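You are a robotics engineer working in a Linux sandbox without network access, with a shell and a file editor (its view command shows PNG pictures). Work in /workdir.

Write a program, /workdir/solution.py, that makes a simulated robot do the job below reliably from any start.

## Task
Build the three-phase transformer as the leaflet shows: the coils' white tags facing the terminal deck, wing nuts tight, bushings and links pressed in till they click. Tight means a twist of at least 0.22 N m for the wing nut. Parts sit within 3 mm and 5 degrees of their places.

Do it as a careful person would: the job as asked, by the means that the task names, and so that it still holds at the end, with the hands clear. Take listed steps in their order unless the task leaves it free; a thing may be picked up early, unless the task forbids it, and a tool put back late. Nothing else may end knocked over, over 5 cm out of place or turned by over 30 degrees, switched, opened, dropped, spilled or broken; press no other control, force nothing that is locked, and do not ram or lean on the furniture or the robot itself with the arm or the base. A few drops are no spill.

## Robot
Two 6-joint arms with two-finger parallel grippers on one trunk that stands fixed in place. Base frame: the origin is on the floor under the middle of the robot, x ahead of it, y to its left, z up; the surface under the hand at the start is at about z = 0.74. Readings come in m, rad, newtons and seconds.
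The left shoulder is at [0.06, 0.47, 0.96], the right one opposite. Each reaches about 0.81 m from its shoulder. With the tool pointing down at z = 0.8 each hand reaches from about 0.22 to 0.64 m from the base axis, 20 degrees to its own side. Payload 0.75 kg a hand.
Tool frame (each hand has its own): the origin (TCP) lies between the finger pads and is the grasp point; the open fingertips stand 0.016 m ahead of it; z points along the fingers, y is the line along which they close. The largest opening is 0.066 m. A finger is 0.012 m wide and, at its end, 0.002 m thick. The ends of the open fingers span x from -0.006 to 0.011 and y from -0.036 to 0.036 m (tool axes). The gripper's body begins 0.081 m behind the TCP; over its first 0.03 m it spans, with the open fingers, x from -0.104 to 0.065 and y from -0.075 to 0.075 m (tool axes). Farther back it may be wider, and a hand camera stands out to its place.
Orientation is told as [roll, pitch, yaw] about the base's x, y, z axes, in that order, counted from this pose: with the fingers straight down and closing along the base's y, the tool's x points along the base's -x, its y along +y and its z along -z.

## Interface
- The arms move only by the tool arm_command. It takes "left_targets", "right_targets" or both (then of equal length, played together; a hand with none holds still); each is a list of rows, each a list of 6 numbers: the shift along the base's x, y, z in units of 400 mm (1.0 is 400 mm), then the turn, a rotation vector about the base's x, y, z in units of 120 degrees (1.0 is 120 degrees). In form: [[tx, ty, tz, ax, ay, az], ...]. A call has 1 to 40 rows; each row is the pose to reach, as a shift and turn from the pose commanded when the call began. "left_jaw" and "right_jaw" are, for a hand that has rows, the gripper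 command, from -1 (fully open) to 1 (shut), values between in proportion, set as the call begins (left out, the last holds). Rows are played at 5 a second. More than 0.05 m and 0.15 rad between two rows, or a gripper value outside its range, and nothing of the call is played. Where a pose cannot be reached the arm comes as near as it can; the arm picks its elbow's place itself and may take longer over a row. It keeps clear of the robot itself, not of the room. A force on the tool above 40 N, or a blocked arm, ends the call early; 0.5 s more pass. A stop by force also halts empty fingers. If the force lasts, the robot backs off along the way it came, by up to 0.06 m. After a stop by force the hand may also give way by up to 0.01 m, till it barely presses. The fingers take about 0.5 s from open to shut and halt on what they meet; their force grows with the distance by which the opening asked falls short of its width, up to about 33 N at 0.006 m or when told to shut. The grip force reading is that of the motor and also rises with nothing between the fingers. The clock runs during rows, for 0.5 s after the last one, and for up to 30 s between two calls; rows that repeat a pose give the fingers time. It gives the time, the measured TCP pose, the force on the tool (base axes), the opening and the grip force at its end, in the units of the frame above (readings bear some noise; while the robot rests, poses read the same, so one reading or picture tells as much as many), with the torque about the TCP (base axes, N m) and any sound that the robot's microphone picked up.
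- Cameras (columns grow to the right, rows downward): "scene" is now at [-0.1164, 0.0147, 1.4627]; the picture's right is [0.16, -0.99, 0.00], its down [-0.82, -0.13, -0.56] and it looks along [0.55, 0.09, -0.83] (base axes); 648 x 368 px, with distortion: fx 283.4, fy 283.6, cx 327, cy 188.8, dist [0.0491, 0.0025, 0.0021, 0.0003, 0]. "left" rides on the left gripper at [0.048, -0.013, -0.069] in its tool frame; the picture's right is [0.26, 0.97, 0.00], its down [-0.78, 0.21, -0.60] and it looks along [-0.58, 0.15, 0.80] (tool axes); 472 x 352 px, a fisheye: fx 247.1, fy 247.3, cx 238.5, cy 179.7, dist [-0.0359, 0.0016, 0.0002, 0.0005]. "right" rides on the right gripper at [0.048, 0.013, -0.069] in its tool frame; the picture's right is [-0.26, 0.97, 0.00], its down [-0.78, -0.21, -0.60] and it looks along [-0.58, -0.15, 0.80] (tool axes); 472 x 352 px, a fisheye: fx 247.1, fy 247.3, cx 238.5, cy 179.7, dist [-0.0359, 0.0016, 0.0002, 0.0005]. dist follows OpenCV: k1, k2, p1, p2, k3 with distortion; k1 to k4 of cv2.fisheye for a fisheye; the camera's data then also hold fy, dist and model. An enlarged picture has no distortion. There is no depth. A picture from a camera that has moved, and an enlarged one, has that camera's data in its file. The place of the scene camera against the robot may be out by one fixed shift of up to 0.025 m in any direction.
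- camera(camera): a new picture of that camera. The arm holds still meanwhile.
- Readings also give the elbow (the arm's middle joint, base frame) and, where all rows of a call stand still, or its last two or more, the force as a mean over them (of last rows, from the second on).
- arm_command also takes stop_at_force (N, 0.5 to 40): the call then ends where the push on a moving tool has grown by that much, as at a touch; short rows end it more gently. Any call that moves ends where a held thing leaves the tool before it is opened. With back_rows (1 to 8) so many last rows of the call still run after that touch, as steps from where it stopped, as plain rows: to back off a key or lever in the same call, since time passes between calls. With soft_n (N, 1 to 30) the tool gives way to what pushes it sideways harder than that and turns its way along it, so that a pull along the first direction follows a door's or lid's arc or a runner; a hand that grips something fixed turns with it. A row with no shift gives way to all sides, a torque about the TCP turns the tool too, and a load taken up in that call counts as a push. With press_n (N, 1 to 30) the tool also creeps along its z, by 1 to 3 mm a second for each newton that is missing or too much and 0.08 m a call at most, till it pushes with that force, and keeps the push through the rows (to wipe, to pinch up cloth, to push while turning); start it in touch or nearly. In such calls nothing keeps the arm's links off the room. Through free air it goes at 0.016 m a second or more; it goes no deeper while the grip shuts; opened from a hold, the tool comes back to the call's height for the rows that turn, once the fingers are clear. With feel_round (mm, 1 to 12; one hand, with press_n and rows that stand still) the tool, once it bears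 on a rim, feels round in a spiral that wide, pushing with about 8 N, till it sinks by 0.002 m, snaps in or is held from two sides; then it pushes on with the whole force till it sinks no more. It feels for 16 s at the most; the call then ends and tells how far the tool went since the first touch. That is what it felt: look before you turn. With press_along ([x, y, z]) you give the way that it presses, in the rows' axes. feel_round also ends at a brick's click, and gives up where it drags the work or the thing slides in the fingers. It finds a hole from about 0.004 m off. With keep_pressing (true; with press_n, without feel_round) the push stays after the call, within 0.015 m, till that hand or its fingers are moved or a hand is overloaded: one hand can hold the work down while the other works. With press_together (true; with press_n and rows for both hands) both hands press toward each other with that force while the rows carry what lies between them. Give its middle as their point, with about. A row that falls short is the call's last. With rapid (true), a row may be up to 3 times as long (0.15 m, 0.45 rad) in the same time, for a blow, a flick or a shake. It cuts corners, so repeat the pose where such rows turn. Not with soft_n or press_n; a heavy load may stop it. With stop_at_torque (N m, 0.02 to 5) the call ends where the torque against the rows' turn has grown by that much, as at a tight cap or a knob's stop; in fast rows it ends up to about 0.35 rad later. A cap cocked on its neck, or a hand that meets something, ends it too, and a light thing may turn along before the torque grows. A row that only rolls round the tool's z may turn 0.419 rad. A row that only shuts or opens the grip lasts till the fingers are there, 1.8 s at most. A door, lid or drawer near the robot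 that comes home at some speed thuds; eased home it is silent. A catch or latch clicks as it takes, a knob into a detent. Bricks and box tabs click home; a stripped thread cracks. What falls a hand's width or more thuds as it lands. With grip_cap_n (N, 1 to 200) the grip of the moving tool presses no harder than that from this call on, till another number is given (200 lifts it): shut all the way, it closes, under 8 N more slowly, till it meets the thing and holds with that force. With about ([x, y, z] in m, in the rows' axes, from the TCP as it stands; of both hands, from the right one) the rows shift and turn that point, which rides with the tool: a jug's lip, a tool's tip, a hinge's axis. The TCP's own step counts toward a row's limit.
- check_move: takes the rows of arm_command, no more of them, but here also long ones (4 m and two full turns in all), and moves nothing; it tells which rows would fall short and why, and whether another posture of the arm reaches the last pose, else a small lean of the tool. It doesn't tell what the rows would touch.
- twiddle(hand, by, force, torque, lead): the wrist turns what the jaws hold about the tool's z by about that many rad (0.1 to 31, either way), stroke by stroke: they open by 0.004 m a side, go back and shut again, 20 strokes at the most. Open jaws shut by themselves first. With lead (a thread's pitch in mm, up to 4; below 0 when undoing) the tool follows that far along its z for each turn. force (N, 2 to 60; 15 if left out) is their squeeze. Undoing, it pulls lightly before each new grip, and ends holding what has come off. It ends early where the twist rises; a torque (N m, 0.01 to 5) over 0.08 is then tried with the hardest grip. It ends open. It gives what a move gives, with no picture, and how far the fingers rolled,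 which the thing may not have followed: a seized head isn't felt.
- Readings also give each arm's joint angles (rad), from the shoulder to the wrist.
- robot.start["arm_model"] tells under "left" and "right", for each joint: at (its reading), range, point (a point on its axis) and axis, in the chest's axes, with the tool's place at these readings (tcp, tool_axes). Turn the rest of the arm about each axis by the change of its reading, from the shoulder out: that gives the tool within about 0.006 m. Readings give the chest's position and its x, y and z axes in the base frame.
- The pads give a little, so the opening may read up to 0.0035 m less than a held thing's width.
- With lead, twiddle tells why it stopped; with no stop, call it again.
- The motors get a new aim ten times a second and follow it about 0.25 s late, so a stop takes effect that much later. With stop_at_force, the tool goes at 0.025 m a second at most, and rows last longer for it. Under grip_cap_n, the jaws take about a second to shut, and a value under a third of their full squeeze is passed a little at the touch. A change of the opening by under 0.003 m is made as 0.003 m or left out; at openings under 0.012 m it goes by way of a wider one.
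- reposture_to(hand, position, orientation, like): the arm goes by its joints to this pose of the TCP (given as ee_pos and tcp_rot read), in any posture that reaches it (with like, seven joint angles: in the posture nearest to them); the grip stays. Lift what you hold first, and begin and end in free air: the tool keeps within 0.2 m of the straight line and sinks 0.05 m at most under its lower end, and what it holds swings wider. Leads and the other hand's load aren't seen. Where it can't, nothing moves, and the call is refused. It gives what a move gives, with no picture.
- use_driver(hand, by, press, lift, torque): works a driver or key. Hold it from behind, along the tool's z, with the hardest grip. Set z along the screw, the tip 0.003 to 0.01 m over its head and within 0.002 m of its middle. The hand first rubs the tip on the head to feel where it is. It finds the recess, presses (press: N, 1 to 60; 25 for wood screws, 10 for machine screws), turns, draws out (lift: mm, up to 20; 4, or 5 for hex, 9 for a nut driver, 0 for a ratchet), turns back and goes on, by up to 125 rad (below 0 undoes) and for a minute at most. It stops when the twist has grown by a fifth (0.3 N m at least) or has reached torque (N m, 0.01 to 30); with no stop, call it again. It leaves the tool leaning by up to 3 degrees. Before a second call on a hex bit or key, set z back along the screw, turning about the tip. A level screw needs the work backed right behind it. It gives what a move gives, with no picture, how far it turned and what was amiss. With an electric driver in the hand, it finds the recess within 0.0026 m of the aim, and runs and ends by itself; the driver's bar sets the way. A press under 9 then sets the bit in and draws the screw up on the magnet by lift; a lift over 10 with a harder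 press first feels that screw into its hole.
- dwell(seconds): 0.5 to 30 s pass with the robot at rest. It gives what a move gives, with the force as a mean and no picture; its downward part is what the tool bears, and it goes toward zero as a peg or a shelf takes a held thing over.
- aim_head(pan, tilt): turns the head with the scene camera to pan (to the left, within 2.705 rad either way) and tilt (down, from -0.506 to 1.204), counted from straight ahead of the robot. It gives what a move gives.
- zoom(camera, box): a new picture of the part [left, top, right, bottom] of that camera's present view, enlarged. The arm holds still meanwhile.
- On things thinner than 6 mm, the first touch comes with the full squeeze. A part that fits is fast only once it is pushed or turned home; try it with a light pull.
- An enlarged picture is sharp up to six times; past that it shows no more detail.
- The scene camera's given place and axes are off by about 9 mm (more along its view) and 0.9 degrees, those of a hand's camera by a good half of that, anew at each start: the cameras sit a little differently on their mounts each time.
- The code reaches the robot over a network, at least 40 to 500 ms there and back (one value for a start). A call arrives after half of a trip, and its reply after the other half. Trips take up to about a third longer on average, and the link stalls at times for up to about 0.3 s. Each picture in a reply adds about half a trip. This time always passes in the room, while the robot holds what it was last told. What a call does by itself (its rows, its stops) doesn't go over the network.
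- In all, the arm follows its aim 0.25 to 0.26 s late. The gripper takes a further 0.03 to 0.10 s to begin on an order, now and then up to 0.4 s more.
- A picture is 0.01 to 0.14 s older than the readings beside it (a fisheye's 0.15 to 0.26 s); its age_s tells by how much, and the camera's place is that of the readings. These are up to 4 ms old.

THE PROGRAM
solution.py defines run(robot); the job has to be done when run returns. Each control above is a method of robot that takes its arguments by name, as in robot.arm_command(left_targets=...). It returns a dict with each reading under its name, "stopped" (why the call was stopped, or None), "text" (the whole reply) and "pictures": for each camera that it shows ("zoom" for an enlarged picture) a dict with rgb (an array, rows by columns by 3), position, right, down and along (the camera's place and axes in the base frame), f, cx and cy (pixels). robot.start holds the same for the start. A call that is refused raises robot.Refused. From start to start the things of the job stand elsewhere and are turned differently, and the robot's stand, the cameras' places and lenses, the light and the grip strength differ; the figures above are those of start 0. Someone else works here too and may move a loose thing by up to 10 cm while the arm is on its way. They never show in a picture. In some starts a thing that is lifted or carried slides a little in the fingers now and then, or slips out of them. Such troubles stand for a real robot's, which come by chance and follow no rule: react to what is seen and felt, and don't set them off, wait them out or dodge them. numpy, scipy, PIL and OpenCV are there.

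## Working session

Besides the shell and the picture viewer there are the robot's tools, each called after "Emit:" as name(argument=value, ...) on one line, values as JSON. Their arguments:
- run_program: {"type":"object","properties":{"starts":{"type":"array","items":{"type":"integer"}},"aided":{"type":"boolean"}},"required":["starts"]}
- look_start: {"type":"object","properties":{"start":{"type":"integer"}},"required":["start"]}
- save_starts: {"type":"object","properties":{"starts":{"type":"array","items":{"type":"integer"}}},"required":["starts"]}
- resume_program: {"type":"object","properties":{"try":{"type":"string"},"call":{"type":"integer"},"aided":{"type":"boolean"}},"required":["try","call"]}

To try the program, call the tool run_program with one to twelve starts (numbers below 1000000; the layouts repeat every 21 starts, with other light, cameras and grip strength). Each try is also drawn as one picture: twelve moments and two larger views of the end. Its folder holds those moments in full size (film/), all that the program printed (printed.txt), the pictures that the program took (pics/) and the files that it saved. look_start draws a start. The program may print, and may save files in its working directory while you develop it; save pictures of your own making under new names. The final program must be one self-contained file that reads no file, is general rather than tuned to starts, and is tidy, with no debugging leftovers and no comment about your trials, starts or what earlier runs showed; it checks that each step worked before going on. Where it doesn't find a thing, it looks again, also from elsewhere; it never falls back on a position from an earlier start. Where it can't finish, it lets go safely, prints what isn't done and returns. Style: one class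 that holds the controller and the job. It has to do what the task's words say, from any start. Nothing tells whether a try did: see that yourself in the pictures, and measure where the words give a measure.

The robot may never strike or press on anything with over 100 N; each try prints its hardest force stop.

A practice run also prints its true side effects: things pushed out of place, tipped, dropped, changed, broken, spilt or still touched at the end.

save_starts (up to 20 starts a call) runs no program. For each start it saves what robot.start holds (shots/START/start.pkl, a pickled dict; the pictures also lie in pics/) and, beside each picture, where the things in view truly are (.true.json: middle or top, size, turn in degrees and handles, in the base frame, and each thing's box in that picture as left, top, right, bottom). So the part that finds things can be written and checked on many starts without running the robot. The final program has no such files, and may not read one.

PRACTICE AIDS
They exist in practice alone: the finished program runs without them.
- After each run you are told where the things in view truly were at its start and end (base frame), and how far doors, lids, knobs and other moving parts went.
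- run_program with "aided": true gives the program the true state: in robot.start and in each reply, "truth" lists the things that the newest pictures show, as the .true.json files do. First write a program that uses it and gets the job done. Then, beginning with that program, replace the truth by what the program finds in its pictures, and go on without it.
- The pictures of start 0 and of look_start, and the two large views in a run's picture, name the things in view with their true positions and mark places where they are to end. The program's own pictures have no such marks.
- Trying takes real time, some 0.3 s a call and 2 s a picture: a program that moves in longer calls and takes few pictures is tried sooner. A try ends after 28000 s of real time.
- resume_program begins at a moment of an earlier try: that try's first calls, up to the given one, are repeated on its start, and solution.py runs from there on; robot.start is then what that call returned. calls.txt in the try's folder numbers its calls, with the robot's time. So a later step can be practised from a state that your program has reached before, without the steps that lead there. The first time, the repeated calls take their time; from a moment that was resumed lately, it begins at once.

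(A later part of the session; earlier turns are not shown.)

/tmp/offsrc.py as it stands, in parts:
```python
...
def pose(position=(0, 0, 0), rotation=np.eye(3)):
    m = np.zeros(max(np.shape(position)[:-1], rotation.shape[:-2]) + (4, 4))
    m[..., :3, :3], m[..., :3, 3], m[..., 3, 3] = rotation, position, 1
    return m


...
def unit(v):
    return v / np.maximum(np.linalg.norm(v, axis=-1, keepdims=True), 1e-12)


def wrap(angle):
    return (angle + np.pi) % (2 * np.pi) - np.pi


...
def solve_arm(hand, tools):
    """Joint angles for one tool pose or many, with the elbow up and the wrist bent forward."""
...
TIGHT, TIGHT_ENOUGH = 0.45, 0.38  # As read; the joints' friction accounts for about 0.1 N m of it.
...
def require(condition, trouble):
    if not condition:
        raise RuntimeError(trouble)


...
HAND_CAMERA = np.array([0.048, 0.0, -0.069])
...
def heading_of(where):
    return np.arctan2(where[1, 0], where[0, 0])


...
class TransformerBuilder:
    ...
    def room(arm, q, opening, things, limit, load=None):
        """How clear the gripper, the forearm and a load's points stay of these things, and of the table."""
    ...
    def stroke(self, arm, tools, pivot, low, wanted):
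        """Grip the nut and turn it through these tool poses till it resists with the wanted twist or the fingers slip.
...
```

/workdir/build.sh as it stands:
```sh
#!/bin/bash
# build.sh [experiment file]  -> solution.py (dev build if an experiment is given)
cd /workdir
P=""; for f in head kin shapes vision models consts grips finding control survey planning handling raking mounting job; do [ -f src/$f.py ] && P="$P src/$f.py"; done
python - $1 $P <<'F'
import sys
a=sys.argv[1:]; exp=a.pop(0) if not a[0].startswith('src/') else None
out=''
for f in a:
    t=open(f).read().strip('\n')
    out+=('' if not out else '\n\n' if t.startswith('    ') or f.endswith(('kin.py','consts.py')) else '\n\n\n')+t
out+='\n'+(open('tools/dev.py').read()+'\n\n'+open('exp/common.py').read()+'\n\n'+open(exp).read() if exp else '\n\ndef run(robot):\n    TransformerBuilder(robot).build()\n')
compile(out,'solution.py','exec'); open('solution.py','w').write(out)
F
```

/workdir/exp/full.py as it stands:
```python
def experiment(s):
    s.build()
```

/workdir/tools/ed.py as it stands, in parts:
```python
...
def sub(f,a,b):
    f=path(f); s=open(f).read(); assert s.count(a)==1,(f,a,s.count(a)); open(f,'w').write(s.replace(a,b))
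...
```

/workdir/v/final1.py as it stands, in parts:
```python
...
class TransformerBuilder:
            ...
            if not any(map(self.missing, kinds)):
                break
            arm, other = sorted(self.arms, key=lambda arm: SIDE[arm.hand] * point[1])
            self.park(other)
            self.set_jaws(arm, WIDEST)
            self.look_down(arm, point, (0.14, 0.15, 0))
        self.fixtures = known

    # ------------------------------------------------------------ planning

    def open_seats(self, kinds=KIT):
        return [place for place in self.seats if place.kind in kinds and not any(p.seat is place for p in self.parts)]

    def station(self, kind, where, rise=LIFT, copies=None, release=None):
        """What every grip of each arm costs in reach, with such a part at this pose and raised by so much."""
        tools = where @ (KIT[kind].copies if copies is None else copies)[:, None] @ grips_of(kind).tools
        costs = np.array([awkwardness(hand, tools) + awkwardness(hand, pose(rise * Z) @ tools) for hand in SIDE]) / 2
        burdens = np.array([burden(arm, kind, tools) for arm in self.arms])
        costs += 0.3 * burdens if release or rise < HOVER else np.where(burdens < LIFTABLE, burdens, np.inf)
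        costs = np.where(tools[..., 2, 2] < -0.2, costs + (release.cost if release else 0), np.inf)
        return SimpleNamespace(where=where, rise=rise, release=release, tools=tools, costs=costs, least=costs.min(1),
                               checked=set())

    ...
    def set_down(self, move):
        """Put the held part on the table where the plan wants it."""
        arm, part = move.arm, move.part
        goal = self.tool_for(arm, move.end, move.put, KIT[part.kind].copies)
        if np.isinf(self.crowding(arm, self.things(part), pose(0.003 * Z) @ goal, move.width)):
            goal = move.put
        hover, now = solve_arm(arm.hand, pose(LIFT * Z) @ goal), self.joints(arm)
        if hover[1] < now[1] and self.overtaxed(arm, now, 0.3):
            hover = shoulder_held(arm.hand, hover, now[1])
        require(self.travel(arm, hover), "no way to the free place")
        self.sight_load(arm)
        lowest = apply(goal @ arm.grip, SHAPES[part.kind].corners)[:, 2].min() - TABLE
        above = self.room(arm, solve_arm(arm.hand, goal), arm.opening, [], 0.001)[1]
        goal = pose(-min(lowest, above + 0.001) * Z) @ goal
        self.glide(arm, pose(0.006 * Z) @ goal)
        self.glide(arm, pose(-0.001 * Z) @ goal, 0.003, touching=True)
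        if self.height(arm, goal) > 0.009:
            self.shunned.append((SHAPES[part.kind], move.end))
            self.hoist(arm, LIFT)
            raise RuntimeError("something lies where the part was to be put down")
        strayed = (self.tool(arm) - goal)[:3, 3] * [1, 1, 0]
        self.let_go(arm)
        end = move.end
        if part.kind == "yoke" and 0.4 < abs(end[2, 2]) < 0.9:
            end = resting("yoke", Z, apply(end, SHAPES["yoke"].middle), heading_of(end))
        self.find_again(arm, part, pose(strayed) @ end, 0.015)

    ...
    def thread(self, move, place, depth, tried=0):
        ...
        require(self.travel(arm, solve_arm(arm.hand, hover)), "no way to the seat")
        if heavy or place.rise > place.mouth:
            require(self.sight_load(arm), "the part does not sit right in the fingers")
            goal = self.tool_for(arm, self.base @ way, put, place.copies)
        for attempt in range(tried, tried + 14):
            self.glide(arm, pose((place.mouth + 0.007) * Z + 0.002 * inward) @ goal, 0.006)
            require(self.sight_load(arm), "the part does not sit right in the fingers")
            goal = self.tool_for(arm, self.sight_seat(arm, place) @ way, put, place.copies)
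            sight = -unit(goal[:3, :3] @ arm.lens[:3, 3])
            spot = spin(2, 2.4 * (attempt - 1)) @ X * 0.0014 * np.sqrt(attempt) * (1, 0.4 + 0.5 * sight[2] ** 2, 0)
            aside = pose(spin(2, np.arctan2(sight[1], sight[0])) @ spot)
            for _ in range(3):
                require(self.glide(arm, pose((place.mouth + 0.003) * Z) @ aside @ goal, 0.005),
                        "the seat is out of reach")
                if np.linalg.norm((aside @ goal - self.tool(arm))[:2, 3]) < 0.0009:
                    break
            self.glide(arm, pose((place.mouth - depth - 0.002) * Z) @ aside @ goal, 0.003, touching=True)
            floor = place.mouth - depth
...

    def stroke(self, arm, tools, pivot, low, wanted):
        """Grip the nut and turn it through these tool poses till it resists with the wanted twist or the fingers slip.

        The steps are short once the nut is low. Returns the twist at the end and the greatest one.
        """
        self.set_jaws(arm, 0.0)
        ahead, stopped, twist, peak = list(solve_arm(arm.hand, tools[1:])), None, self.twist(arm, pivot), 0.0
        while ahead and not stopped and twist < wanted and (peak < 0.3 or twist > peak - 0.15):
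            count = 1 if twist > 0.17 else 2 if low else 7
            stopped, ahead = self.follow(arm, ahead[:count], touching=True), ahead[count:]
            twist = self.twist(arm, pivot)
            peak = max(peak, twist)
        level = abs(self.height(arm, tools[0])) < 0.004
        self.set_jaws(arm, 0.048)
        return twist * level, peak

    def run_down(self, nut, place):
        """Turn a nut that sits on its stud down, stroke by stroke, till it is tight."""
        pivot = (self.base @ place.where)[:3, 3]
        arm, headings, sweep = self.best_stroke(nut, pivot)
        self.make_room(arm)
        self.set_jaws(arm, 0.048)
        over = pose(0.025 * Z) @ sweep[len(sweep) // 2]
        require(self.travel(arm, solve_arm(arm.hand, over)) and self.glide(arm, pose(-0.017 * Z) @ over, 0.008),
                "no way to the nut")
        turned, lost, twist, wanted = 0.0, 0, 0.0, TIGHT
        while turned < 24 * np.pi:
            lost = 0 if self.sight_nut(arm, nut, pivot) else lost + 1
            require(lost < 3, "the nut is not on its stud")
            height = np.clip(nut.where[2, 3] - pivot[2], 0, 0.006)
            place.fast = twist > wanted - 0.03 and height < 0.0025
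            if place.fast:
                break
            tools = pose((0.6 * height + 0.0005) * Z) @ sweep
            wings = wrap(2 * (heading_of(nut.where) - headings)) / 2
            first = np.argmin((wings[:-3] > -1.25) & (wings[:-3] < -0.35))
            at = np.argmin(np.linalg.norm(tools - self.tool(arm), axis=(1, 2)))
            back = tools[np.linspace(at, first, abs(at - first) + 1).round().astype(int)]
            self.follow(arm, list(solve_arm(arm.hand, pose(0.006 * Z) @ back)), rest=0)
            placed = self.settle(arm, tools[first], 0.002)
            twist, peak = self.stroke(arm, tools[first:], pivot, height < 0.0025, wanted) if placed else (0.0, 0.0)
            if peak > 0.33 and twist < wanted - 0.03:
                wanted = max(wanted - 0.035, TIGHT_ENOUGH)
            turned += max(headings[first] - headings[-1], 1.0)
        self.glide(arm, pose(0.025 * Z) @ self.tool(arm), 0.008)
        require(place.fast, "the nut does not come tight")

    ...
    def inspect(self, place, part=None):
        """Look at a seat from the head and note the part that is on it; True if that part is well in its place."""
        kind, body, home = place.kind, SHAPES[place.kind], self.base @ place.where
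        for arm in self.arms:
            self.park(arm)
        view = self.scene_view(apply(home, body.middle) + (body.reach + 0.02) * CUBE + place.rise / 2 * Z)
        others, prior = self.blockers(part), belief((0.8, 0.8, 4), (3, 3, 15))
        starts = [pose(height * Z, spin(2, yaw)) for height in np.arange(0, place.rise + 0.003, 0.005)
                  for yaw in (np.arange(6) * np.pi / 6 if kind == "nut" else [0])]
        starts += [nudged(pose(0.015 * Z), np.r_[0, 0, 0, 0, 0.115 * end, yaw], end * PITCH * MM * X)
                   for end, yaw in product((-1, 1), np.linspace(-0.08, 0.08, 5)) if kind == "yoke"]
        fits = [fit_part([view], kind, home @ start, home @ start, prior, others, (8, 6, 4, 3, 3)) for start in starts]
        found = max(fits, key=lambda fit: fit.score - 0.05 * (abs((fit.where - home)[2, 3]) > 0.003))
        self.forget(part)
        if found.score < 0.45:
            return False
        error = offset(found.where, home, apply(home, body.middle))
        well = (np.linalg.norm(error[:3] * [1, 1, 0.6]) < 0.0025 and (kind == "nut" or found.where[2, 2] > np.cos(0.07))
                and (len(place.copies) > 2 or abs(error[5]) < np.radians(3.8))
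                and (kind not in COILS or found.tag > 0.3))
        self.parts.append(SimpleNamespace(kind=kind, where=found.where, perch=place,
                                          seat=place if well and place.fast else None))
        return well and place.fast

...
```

```bash
cd /workdir/tools; cat ed.py; cat > e_.py <<'E'
from ed import *
sub('planning','''        costs = np.where(tools[..., 2, 2] < -0.2, costs''','''        if release and kind == "link":
            costs += 3.0 * ((tools @ pose(HAND_CAMERA))[..., 2, 3] < where[2, 3])  # The camera would skim the table.
        costs = np.where(tools[..., 2, 2] < -0.2, costs''')
sub('mounting','''            sight = -unit(goal[:3, :3] @ arm.lens[:3, 3])
''','''            lowest = solve_arm(arm.hand, pose(move.release.gap * Z) @ goal)
            require(self.room(arm, lowest, arm.opening, [], 0.001)[1] > -0.007 or place.fast,
                    "the part has turned too far in the fingers")
            sight = -unit(goal[:3, :3] @ arm.lens[:3, 3])
''')
sub('mounting','''    def stroke(self, arm, tools, pivot, low, wanted):
        """Grip the nut and turn it through these tool poses till it resists with the wanted twist or the fingers slip.

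        The steps are short once the nut is low. Returns the twist at the end and the greatest one.
''','''    def stroke(self, arm, tools, pivot, pace, wanted):
        """Grip the nut and turn it through these tool poses till it resists with the wanted twist or the fingers slip.

        The twist is read after every pace poses at the latest. Returns the twist at the end and the greatest one.
''')
sub('mounting','count = 1 if twist > 0.17 else 2 if low else 7','count = 1 if twist > 0.17 else pace')
sub('mounting','''stroke by stroke, till it is tight."""''','''stroke by stroke, till it resists and a fresh grip hardly turns it."""''')
sub('mounting','''        turned, lost, twist, wanted = 0.0, 0, 0.0, TIGHT
        while turned < 24 * np.pi:
''','''        turned, lost, resisted, twist, wanted = 0.0, 0, 0, 0.0, TIGHT
        while turned < 24 * np.pi:
            before = heading_of(nut.where)
''')
sub('mounting','''            place.fast = twist > wanted - 0.03 and height < 0.0025
''','''            advance = abs(wrap(2 * (heading_of(nut.where) - before))) / 2
            place.fast = twist > wanted - 0.03 and resisted > 1 and advance < 0.35 and height < 0.0025
''')
sub('mounting','''            twist, peak = self.stroke(arm, tools[first:], pivot, height < 0.0025, wanted) if placed else (0.0, 0.0)
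            if peak > 0.33 and twist < wanted - 0.03:
''','''            pace = 1 if resisted else 2 if height < 0.0025 else 7
            twist, peak = self.stroke(arm, tools[first:], pivot, pace, wanted) if placed else (0.0, 0.0)
            resisted = resisted + 1 if peak > 0.33 else 0
            if resisted and twist < wanted - 0.03:
''')
sub('job','''        well = (np.linalg.norm(error[:3] * [1, 1, 0.6]) < 0.0025 and (kind == "nut" or found.where[2, 2] > np.cos(0.07))
''','''        well = (np.linalg.norm(error[:3] * [1, 1, 0.6]) < 0.0025
                and (error[2] < 0.0012 if kind == "nut" else found.where[2, 2] > np.cos(0.07))
''')
E
python e_.py; cd ..; grep -n "place.fast\|\.fast" src/*.py; grep -n "def heading_of" -A8 src/*.py
```

```text
def path(f): return '/workdir/'+(f if '/' in f else 'src/'+f+('' if f.endswith('.py') else '.py'))
def sub(f,a,b):
    f=path(f); s=open(f).read(); assert s.count(a)==1,(f,a,s.count(a)); open(f,'w').write(s.replace(a,b))
def cut(f,a,b,new):
    f=path(f); s=open(f).read(); i=s.index(a); j=s.index(b,i) if b else len(s); open(f,'w').write(s[:i]+new+s[j:])
src/job.py:25:                                          seat=place if well and place.fast else None))
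src/job.py:26:        return well and place.fast
src/mounting.py:51:            require(self.room(arm, lowest, arm.opening, [], 0.001)[1] > -0.007 or place.fast,
src/mounting.py:102:            place.fast = self.clicked(heard)
src/mounting.py:103:            if place.fast:
src/mounting.py:105:        require(place.fast or place.kind == "bushing", "the part does not click")
src/mounting.py:205:            place.fast = twist > wanted - 0.03 and resisted > 1 and advance < 0.35 and height < 0.0025
src/mounting.py:206:            if place.fast:
src/mounting.py:222:        require(place.fast, "the nut does not come tight")
src/finding.py:17:def heading_of(where):
src/finding.py-18-    return np.arctan2(where[1, 0], where[0, 0])
src/finding.py-19-
src/finding.py-20-
src/finding.py-21-def grounded(kind, where):
src/finding.py-22-    """This pose of a part, raised or lowered till it touches the table."""
src/finding.py-23-    return pose((TABLE - apply(where, SHAPES[kind].corners)[:, 2].min()) * Z) @ where
src/finding.py-24-
src/finding.py-25-
```

```bash
cd /workdir/tools; cat > e_.py <<'E'
from ed import *
sub('mounting','''            lowest = solve_arm(arm.hand, pose(move.release.gap * Z) @ goal)
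            require(self.room(arm, lowest, arm.opening, [], 0.001)[1] > -0.007 or place.fast,
                    "the part has turned too far in the fingers")
''','''            above = self.room(arm, solve_arm(arm.hand, goal), arm.opening, [], 0.001)[1]
            require(above > -0.007 or place.kind not in ("bushing", "link"), "the part has turned in the fingers")
''')
E
python e_.py; cd ..; ./build.sh exp/full.py
```

```text
(no output)
```

Emit:
run_program(starts=[184,185])

```text
start 184: the program ran to its end; ended at 2092 s after 1177 calls; force stops 0; side effects: none; picture: runs/050_start184/film.png
truly, at the start (base frame, m): end ring middle [0.271, 0.099, 0.745], turned 118.0 degrees; inner coil middle [0.389, 0.094, 0.772], turned -102.0 degrees; yellow outer coil middle [0.475, 0.207, 0.768], turned -154.0 degrees; end ring middle [0.366, 0.414, 0.745], turned 119.0 degrees; inner coil middle [0.468, 0.302, 0.772], turned 123.0 degrees; green outer coil middle [0.621, 0.219, 0.768], turned -111.0 degrees; end ring middle [0.586, 0.405, 0.745], turned 85.0 degrees; inner coil middle [0.701, 0.421, 0.772], turned 114.0 degrees; red outer coil middle [0.335, -0.076, 0.768], turned 45.0 degrees; top yoke middle [0.626, -0.373, 0.75], turned -99.0 degrees; plug-in bushing middle [0.487, -0.221, 0.753], turned -80.0 degrees; plug-in bushing middle [0.563, -0.211, 0.753], turned 18.0 degrees; plug-in bushing middle [0.524, -0.306, 0.753], turned 148.0 degrees; wing nut middle [0.366, -0.272, 0.748], turned 95.0 degrees; star link middle [0.415, -0.019, 0.747], turned -166.0 degrees; wing nut middle [0.443, -0.485, 0.748], turned -41.0 degrees
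truly, at the end (base frame, m): end ring middle [0.571, -0.03, 0.779], turned 11.0 degrees; inner coil middle [0.571, -0.029, 0.817], turned -121.0 degrees; yellow outer coil middle [0.571, 0.037, 0.813], turned -91.0 degrees; end ring middle [0.57, -0.097, 0.779], turned 59.0 degrees; inner coil middle [0.57, 0.038, 0.817], turned -100.0 degrees; green outer coil middle [0.571, -0.029, 0.813], turned -91.0 degrees; end ring middle [0.57, 0.038, 0.779], turned 99.0 degrees; inner coil middle [0.57, -0.098, 0.817], turned -111.0 degrees; red outer coil middle [0.57, -0.099, 0.813], turned -91.0 degrees; top yoke middle [0.57, -0.031, 0.862], turned -90.0 degrees; plug-in bushing middle [0.506, 0.038, 0.789], turned -149.0 degrees; plug-in bushing middle [0.506, -0.098, 0.789], turned 149.0 degrees; plug-in bushing middle [0.506, -0.03, 0.789], turned 165.0 degrees; wing nut middle [0.57, 0.038, 0.884], turned 114.0 degrees; star link middle [0.472, 0.004, 0.78], turned 88.0 degrees; wing nut middle [0.57, -0.098, 0.884], turned 77.0 degrees
The transformer is built.

start 185: the program ran to its end; ended at 2448 s after 1349 calls; force stops 0; side effects: none; picture: runs/050_start185/film.png
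truly, at the start (base frame, m): end ring middle [0.354, 0.008, 0.745], turned 44.0 degrees; inner coil middle [0.407, -0.077, 0.772], turned -155.0 degrees; yellow outer coil middle [0.648, 0.369, 0.768], turned 142.0 degrees; end ring middle [0.316, 0.141, 0.745], turned -1.0 degrees; inner coil middle [0.692, 0.184, 0.772], turned -148.0 degrees; green outer coil middle [0.631, 0.055, 0.768], turned -33.0 degrees; end ring middle [0.395, 0.126, 0.745], turned 176.0 degrees; inner coil middle [0.478, 0.105, 0.772], turned -108.0 degrees; red outer coil middle [0.537, 0.389, 0.768], turned -170.0 degrees; top yoke middle [0.452, -0.234, 0.75], turned 111.0 degrees; plug-in bushing middle [0.653, -0.207, 0.753], turned 177.0 degrees; plug-in bushing middle [0.621, -0.286, 0.753], turned -160.0 degrees; plug-in bushing middle [0.617, -0.427, 0.753], turned -37.0 degrees; wing nut middle [0.528, -0.3, 0.748], turned -54.0 degrees; star link middle [0.53, -0.543, 0.747], turned -109.0 degrees; wing nut middle [0.514, -0.41, 0.748], turned 165.0 degrees
truly, at the end (base frame, m): end ring middle [0.57, -0.149, 0.779], turned 87.0 degrees; inner coil middle [0.57, -0.08, 0.817], turned -97.0 degrees; yellow outer coil middle [0.569, -0.012, 0.813], turned -90.0 degrees; end ring middle [0.57, -0.012, 0.779], turned 114.0 degrees; inner coil middle [0.569, -0.149, 0.817], turned 127.0 degrees; green outer coil middle [0.57, -0.08, 0.813], turned -89.0 degrees; end ring middle [0.569, -0.08, 0.779], turned 146.0 degrees; inner coil middle [0.57, -0.012, 0.817], turned -34.0 degrees; red outer coil middle [0.569, -0.148, 0.813], turned -90.0 degrees; top yoke middle [0.57, -0.081, 0.862], turned 90.0 degrees; plug-in bushing middle [0.506, -0.148, 0.789], turned 175.0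 degrees; plug-in bushing middle [0.506, -0.012, 0.789], turned -167.0 degrees; plug-in bushing middle [0.506, -0.08, 0.789], turned 136.0 degrees; wing nut middle [0.57, -0.148, 0.884], turned 174.0 degrees; star link middle [0.472, -0.114, 0.78], turned 91.0 degrees; wing nut middle [0.57, -0.012, 0.884], turned 100.0 degrees
green: the part slipped out of the fingers
link: the hand was stopped on its way in
The transformer is built.
```

```bash
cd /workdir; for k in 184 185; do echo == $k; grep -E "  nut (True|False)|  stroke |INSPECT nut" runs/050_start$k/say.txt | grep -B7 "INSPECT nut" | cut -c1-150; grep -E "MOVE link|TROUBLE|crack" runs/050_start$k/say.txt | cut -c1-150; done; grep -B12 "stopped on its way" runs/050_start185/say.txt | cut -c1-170
```

```text
== 184
[679 v146 1271s]     nut True 0.78 yaw 111 z 0.2 []
[687 v146 1285s]     stroke 96 tight False twists [-0.2   0.06 -0.01 -0.1  -0.07] calls 6 dz 0.0
[688 v147 1285s]     nut True 0.81 yaw 141 z 0.6 []
[700 v147 1301s]     stroke 66 tight True twists [-0.04  0.02  0.1   0.2   0.18  0.23  0.27  0.38] calls 10 dz -2.2
[701 v148 1301s]     nut True 0.83 yaw 116 z 0.4 []
[712 v148 1317s]     stroke 42 tight True twists [-0.11  0.11  0.21  0.22  0.12  0.24  0.31  0.42] calls 9 dz -0.0
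[713 v149 1317s]     nut True 0.77 yaw 113 z 0.3 []
[716 v150 1326s] INSPECT nut True 0.88 [-0.2 -0.3 -0. ] [  0.4  -0.1 114.2] []
--
[919 v171 1663s]     nut True 0.84 yaw 174 z -0.2 []
[940 v171 1694s]     stroke 132 tight False twists [0.04 0.1  0.2  0.23 0.28 0.26 0.21 0.14 0.18 0.16 0.12 0.08 0.05] calls 17 dz 13.5
[941 v172 1694s]     nut True 0.88 yaw 89 z -0.4 []
[953 v172 1713s]     stroke 132 tight False twists [0.12 0.23 0.18 0.19 0.29 0.32 0.43 0.28] calls 10 dz 5.3
[954 v173 1713s]     nut True 0.84 yaw 79 z -0.6 []
[965 v173 1728s]     stroke 126 tight True twists [0.02 0.24 0.22 0.25 0.16 0.29 0.49] calls 9 dz 3.5
[966 v174 1728s]     nut True 0.84 yaw 76 z -0.4 []
[969 v175 1736s] INSPECT nut True 0.92 [-0.4  0.2 -0.1] [-0.   0.6 76.6] []
[1059 v193 1910s] MOVE link left seat d0 L0 3.1 [415. -24. 748.] h-81t26F h-1t65 [471.  -2. 772.] w36 a0 M9.7/12.2
[1092 v199 1969s] MOVE link right relay 5.2 [ 374. -444.  748.] h172t5F h-0t5F [ 351. -200.  747.] w36 a0 M5.8/12.2
[1108 v204 1996s] MOVE link right seat d0 L0 2.7 [ 358. -197.  748.] h179t36F h-1t55 [470. -70. 772.] w36 a0 M8.7/12.2
[1177 v222 2085s] TROUBLE The transformer is built.
== 185
[765 v183 1462s]     nut True 0.81 yaw 13 z 0.2 []
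[772 v183 1473s]     stroke 30 tight False twists [-0.03  0.12  0.09] calls 5 dz -0.2
[773 v184 1473s]     nut True 0.76 yaw 164 z 0.1 []
[780 v184 1487s]     stroke 84 tight True twists [0.11 0.7 ] calls 3 dz -0.7
[781 v185 1487s]     nut True 0.82 yaw 101 z -0.4 []
[787 v185 1495s]     stroke 84 tight True twists [-0.13  0.3   0.72] calls 4 dz -0.3
[788 v186 1495s]     nut True 0.82 yaw 100 z -0.3 []
[791 v187 1505s] INSPECT nut True 0.88 [-0.1 -0.1 -0.4] [  0.7   0.  100.8] []
--
[971 v210 1832s]     nut True 0.87 yaw 166 z 0.7 []
[987 v210 1860s]     stroke 144 tight False twists [0.01 0.08 0.07 0.05 0.03 0.06 0.09] calls 14 dz -1.3
[988 v211 1860s]     nut True 0.87 yaw 165 z 0.1 []
[1005 v211 1886s]     stroke 144 tight True twists [ 0.05  0.08  0.07  0.01 -0.    0.03  0.06  0.24  0.38  0.45  0.51] calls 15 dz 3.9
[1006 v212 1886s]     nut True 0.9 yaw 176 z -0.5 []
[1013 v212 1901s]     stroke 144 tight True twists [-0.1   0.58] calls 3 dz -1.7
[1014 v213 1901s]     nut True 0.79 yaw 174 z -0.9 []
[1017 v214 1910s] INSPECT nut True 0.6 [-0.  -0.2 -0.1] [6.2 0.9 0.4] []
[85 v32 210s] TROUBLE look round ring
[292 v85 618s] TROUBLE green: the part slipped out of the fingers
[1253 v262 2279s] MOVE link right seat d0 L0 2.8 [ 311. -392.  747.] h-53t24F h0t65 [477. -49. 772.] w36 a0 M4.6/12.2
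[1281 v268 2332s] MOVE link right seat d0 L0 4.4 [ 538. -546.  747.] h-18t44 h0t45F [ 477. -117.  772.] w36 a0 M7.0/12.2
[1287 v270 2346s] TROUBLE link: the hand was stopped on its way in
[1299 v278 2360s] MOVE link right relay 5.3 [ 536. -544.  748.] h29t5 h-90t5 [ 360. -209.  747.] w36 a0 M8.4/12.2
[1315 v283 2390s] MOVE link right seat d0 L0 2.8 [ 360. -199.  747.] h-89t34F h0t55 [ 477. -117.  772.] w36 a0 M8.6/12.2
[1349 v297 2440s] TROUBLE The transformer is built.
[1272 v267 2313s]        push 10 [ 1.5 -0.3  2.3] [-0.  7. -4.] F [-1. -3. 11.] w 34.9
[1273 v267 2314s]        push 13 [ 1.4 -0.3  2.3] [-0.  7. -3.] F [-3. -5. 15.] w 34.9
[1274 v267 2316s]    robot: arm_command ['heard: snap'] 
[1274 v267 2316s]        push 16 [ 1.3 -0.3  1.4] [ 2. 12. -4.] F [-4. -8. 20.] w 34.9
[1276 v267 2318s]     press True to 1.5
[1278 v267 2321s]      glide True err [-0.3  1.9  2.7] [ 4. -5. -6.] F [ 3.  4. -4.] w 52.9
[1281 v268 2332s] INSPECT link True 0.65 [ 0.  -0.1 -0.6] [-0.3 -0.5  0.5] []
[1281 v268 2332s] MOVE link right seat d0 L0 4.4 [ 538. -546.  747.] h-18t44 h0t45F [ 477. -117.  772.] w36 a0 M7.0/12.2
[1285 v269 2343s]    part link 0.56/75 [-1.9  1.2 -3.3] [ 2.2 -0.2  3.9]
[1286 v269 2346s]      glide True err [-0.6  3.1 -0.9] [2. 5. 3.] F [-2.  1.  2.] w 52.9
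[1287 v270 2346s]    part link 0.47/75 [ 0.2  0.5 -0.3] [ 1.1 -0.1  2. ]
[1287 v270 2346s]      glide False err [-14.4   7.   12.6] [  2.   6. -31.] F [-2.  1.  2.] w 52.9
[1287 v270 2346s] TROUBLE link: the hand was stopped on its way in
```

```bash
cd /workdir; ./build.sh; cp solution.py v/final2.py; rm -rf src_final2; cp -r src src_final2; awk 'length>120' solution.py | wc -l; grep -n -E "open\(|pickle|DEV|truth" solution.py; diff v/final1.py solution.py
```

```text
0
1514a1515,1516
>         if release and kind == "link":
>             costs += 3.0 * ((tools @ pose(HAND_CAMERA))[..., 2, 3] < where[2, 3])  # The camera would skim the table.
2287a2290,2291
>             above = self.room(arm, solve_arm(arm.hand, goal), arm.opening, [], 0.001)[1]
>             require(above > -0.007 or place.kind not in ("bushing", "link"), "the part has turned in the fingers")
2408c2412
<     def stroke(self, arm, tools, pivot, low, wanted):
---
>     def stroke(self, arm, tools, pivot, pace, wanted):
2411c2415
<         The steps are short once the nut is low. Returns the twist at the end and the greatest one.
---
>         The twist is read after every pace poses at the latest. Returns the twist at the end and the greatest one.
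2416c2420
<             count = 1 if twist > 0.17 else 2 if low else 7
---
>             count = 1 if twist > 0.17 else pace
2425c2429
<         """Turn a nut that sits on its stud down, stroke by stroke, till it is tight."""
---
>         """Turn a nut that sits on its stud down, stroke by stroke, till it resists and a fresh grip hardly turns it."""
2433c2437
<         turned, lost, twist, wanted = 0.0, 0, 0.0, TIGHT
---
>         turned, lost, resisted, twist, wanted = 0.0, 0, 0, 0.0, TIGHT
2434a2439
>             before = heading_of(nut.where)
2438c2443,2444
<             place.fast = twist > wanted - 0.03 and height < 0.0025
---
>             advance = abs(wrap(2 * (heading_of(nut.where) - before))) / 2
>             place.fast = twist > wanted - 0.03 and resisted > 1 and advance < 0.35 and height < 0.0025
2448,2449c2454,2457
<             twist, peak = self.stroke(arm, tools[first:], pivot, height < 0.0025, wanted) if placed else (0.0, 0.0)
<             if peak > 0.33 and twist < wanted - 0.03:
---
>             pace = 1 if resisted else 2 if height < 0.0025 else 7
>             twist, peak = self.stroke(arm, tools[first:], pivot, pace, wanted) if placed else (0.0, 0.0)
>             resisted = resisted + 1 if peak > 0.33 else 0
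>             if resisted and twist < wanted - 0.03:
2474c2482,2483
<         well = (np.linalg.norm(error[:3] * [1, 1, 0.6]) < 0.0025 and (kind == "nut" or found.where[2, 2] > np.cos(0.07))
---
>         well = (np.linalg.norm(error[:3] * [1, 1, 0.6]) < 0.0025
>                 and (error[2] < 0.0012 if kind == "nut" else found.where[2, 2] > np.cos(0.07))
```

Emit:
run_program(starts=[192,193])

```text
start 192: the program ran to its end; ended at 2846 s after 1465 calls; force stops 0; side effects: none; picture: runs/051_start192/film.png
truly, at the start (base frame, m): end ring middle [0.375, 0.116, 0.745], turned 35.0 degrees; inner coil middle [0.67, 0.032, 0.772], turned 35.0 degrees; yellow outer coil middle [0.677, 0.157, 0.768], turned -71.0 degrees; end ring middle [0.538, 0.371, 0.745], turned 15.0 degrees; inner coil middle [0.461, -0.137, 0.772], turned 9.0 degrees; green outer coil middle [0.666, 0.344, 0.768], turned -114.0 degrees; end ring middle [0.442, 0.218, 0.745], turned 153.0 degrees; inner coil middle [0.506, 0.081, 0.772], turned 7.0 degrees; red outer coil middle [0.533, 0.195, 0.768], turned -109.0 degrees; top yoke middle [0.623, -0.464, 0.75], turned 10.0 degrees; plug-in bushing middle [0.42, -0.387, 0.753], turned 173.0 degrees; plug-in bushing middle [0.585, -0.555, 0.753], turned -85.0 degrees; plug-in bushing middle [0.671, -0.32, 0.753], turned 30.0 degrees; wing nut middle [0.369, -0.474, 0.748], turned -99.0 degrees; star link middle [0.536, -0.309, 0.747], turned -12.0 degrees; wing nut middle [0.423, -0.058, 0.748], turned -144.0 degrees
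truly, at the end (base frame, m): end ring middle [0.619, -0.13, 0.779], turned 7.0 degrees; inner coil middle [0.621, -0.198, 0.817], turned -159.0 degrees; yellow outer coil middle [0.621, -0.061, 0.813], turned -92.0 degrees; end ring middle [0.62, -0.062, 0.779], turned -145.0 degrees; inner coil middle [0.62, -0.13, 0.817], turned 81.0 degrees; green outer coil middle [0.621, -0.13, 0.813], turned -91.0 degrees; end ring middle [0.62, -0.198, 0.779], turned 64.0 degrees; inner coil middle [0.621, -0.062, 0.817], turned -37.0 degrees; red outer coil middle [0.621, -0.198, 0.813], turned -90.0 degrees; top yoke middle [0.619, -0.131, 0.862], turned 90.0 degrees; plug-in bushing middle [0.556, -0.13, 0.789], turned 176.0 degrees; plug-in bushing middle [0.556, -0.062, 0.789], turned 153.0 degrees; plug-in bushing middle [0.556, -0.198, 0.789], turned -78.0 degrees; wing nut middle [0.62, -0.198, 0.884], turned -55.0 degrees; star link middle [0.522, -0.096, 0.78], turned 91.0 degrees; wing nut middle [0.62, -0.062, 0.884], turned 94.0 degrees
nut: the part slipped out of the fingers
nut: the grip is not sound
The transformer is built.

start 193: the program ran to its end; ended at 2466 s after 1451 calls; force stops 0; side effects: none; picture: runs/051_start193/film.png
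truly, at the start (base frame, m): end ring middle [0.44, 0.094, 0.745], turned -150.0 degrees; inner coil middle [0.453, -0.081, 0.772], turned 79.0 degrees; yellow outer coil middle [0.673, 0.218, 0.768], turned -146.0 degrees; end ring middle [0.315, 0.119, 0.745], turned 127.0 degrees; inner coil middle [0.452, 0.333, 0.772], turned -89.0 degrees; green outer coil middle [0.588, 0.452, 0.768], turned -163.0 degrees; end ring middle [0.571, 0.243, 0.745], turned -138.0 degrees; inner coil middle [0.528, 0.146, 0.772], turned -151.0 degrees; red outer coil middle [0.447, -0.003, 0.768], turned 103.0 degrees; top yoke middle [0.694, -0.216, 0.75], turned 100.0 degrees; plug-in bushing middle [0.527, -0.257, 0.753], turned 136.0 degrees; plug-in bushing middle [0.547, -0.499, 0.753], turned 86.0 degrees; plug-in bushing middle [0.475, -0.181, 0.753], turned -65.0 degrees; wing nut middle [0.615, -0.324, 0.748], turned -141.0 degrees; star link middle [0.458, -0.438, 0.747], turned 19.0 degrees; wing nut middle [0.403, -0.307, 0.748], turned 117.0 degrees
truly, at the end (base frame, m): end ring middle [0.621, 0.038, 0.779], turned -167.0 degrees; inner coil middle [0.619, -0.03, 0.817], turned -29.0 degrees; yellow outer coil middle [0.619, 0.038, 0.813], turned -89.0 degrees; end ring middle [0.62, -0.03, 0.779], turned 22.0 degrees; inner coil middle [0.619, 0.039, 0.817], turned 11.0 degrees; green outer coil middle [0.62, -0.029, 0.813], turned -89.0 degrees; end ring middle [0.621, -0.098, 0.779], turned 144.0 degrees; inner coil middle [0.62, -0.098, 0.817], turned -139.0 degrees; red outer coil middle [0.62, -0.099, 0.813], turned -90.0 degrees; top yoke middle [0.621, -0.03, 0.862], turned 90.0 degrees; plug-in bushing middle [0.556, 0.038, 0.789], turned 178.0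 degrees; plug-in bushing middle [0.556, -0.03, 0.789], turned -179.0 degrees; plug-in bushing middle [0.556, -0.098, 0.789], turned 158.0 degrees; wing nut middle [0.62, 0.038, 0.884], turned 69.0 degrees; star link middle [0.522, 0.004, 0.78], turned 91.0 degrees; wing nut middle [0.62, -0.098, 0.884], turned 91.0 degrees
The transformer is built.
```

```bash
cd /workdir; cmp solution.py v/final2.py
```

```text
(no output)
```

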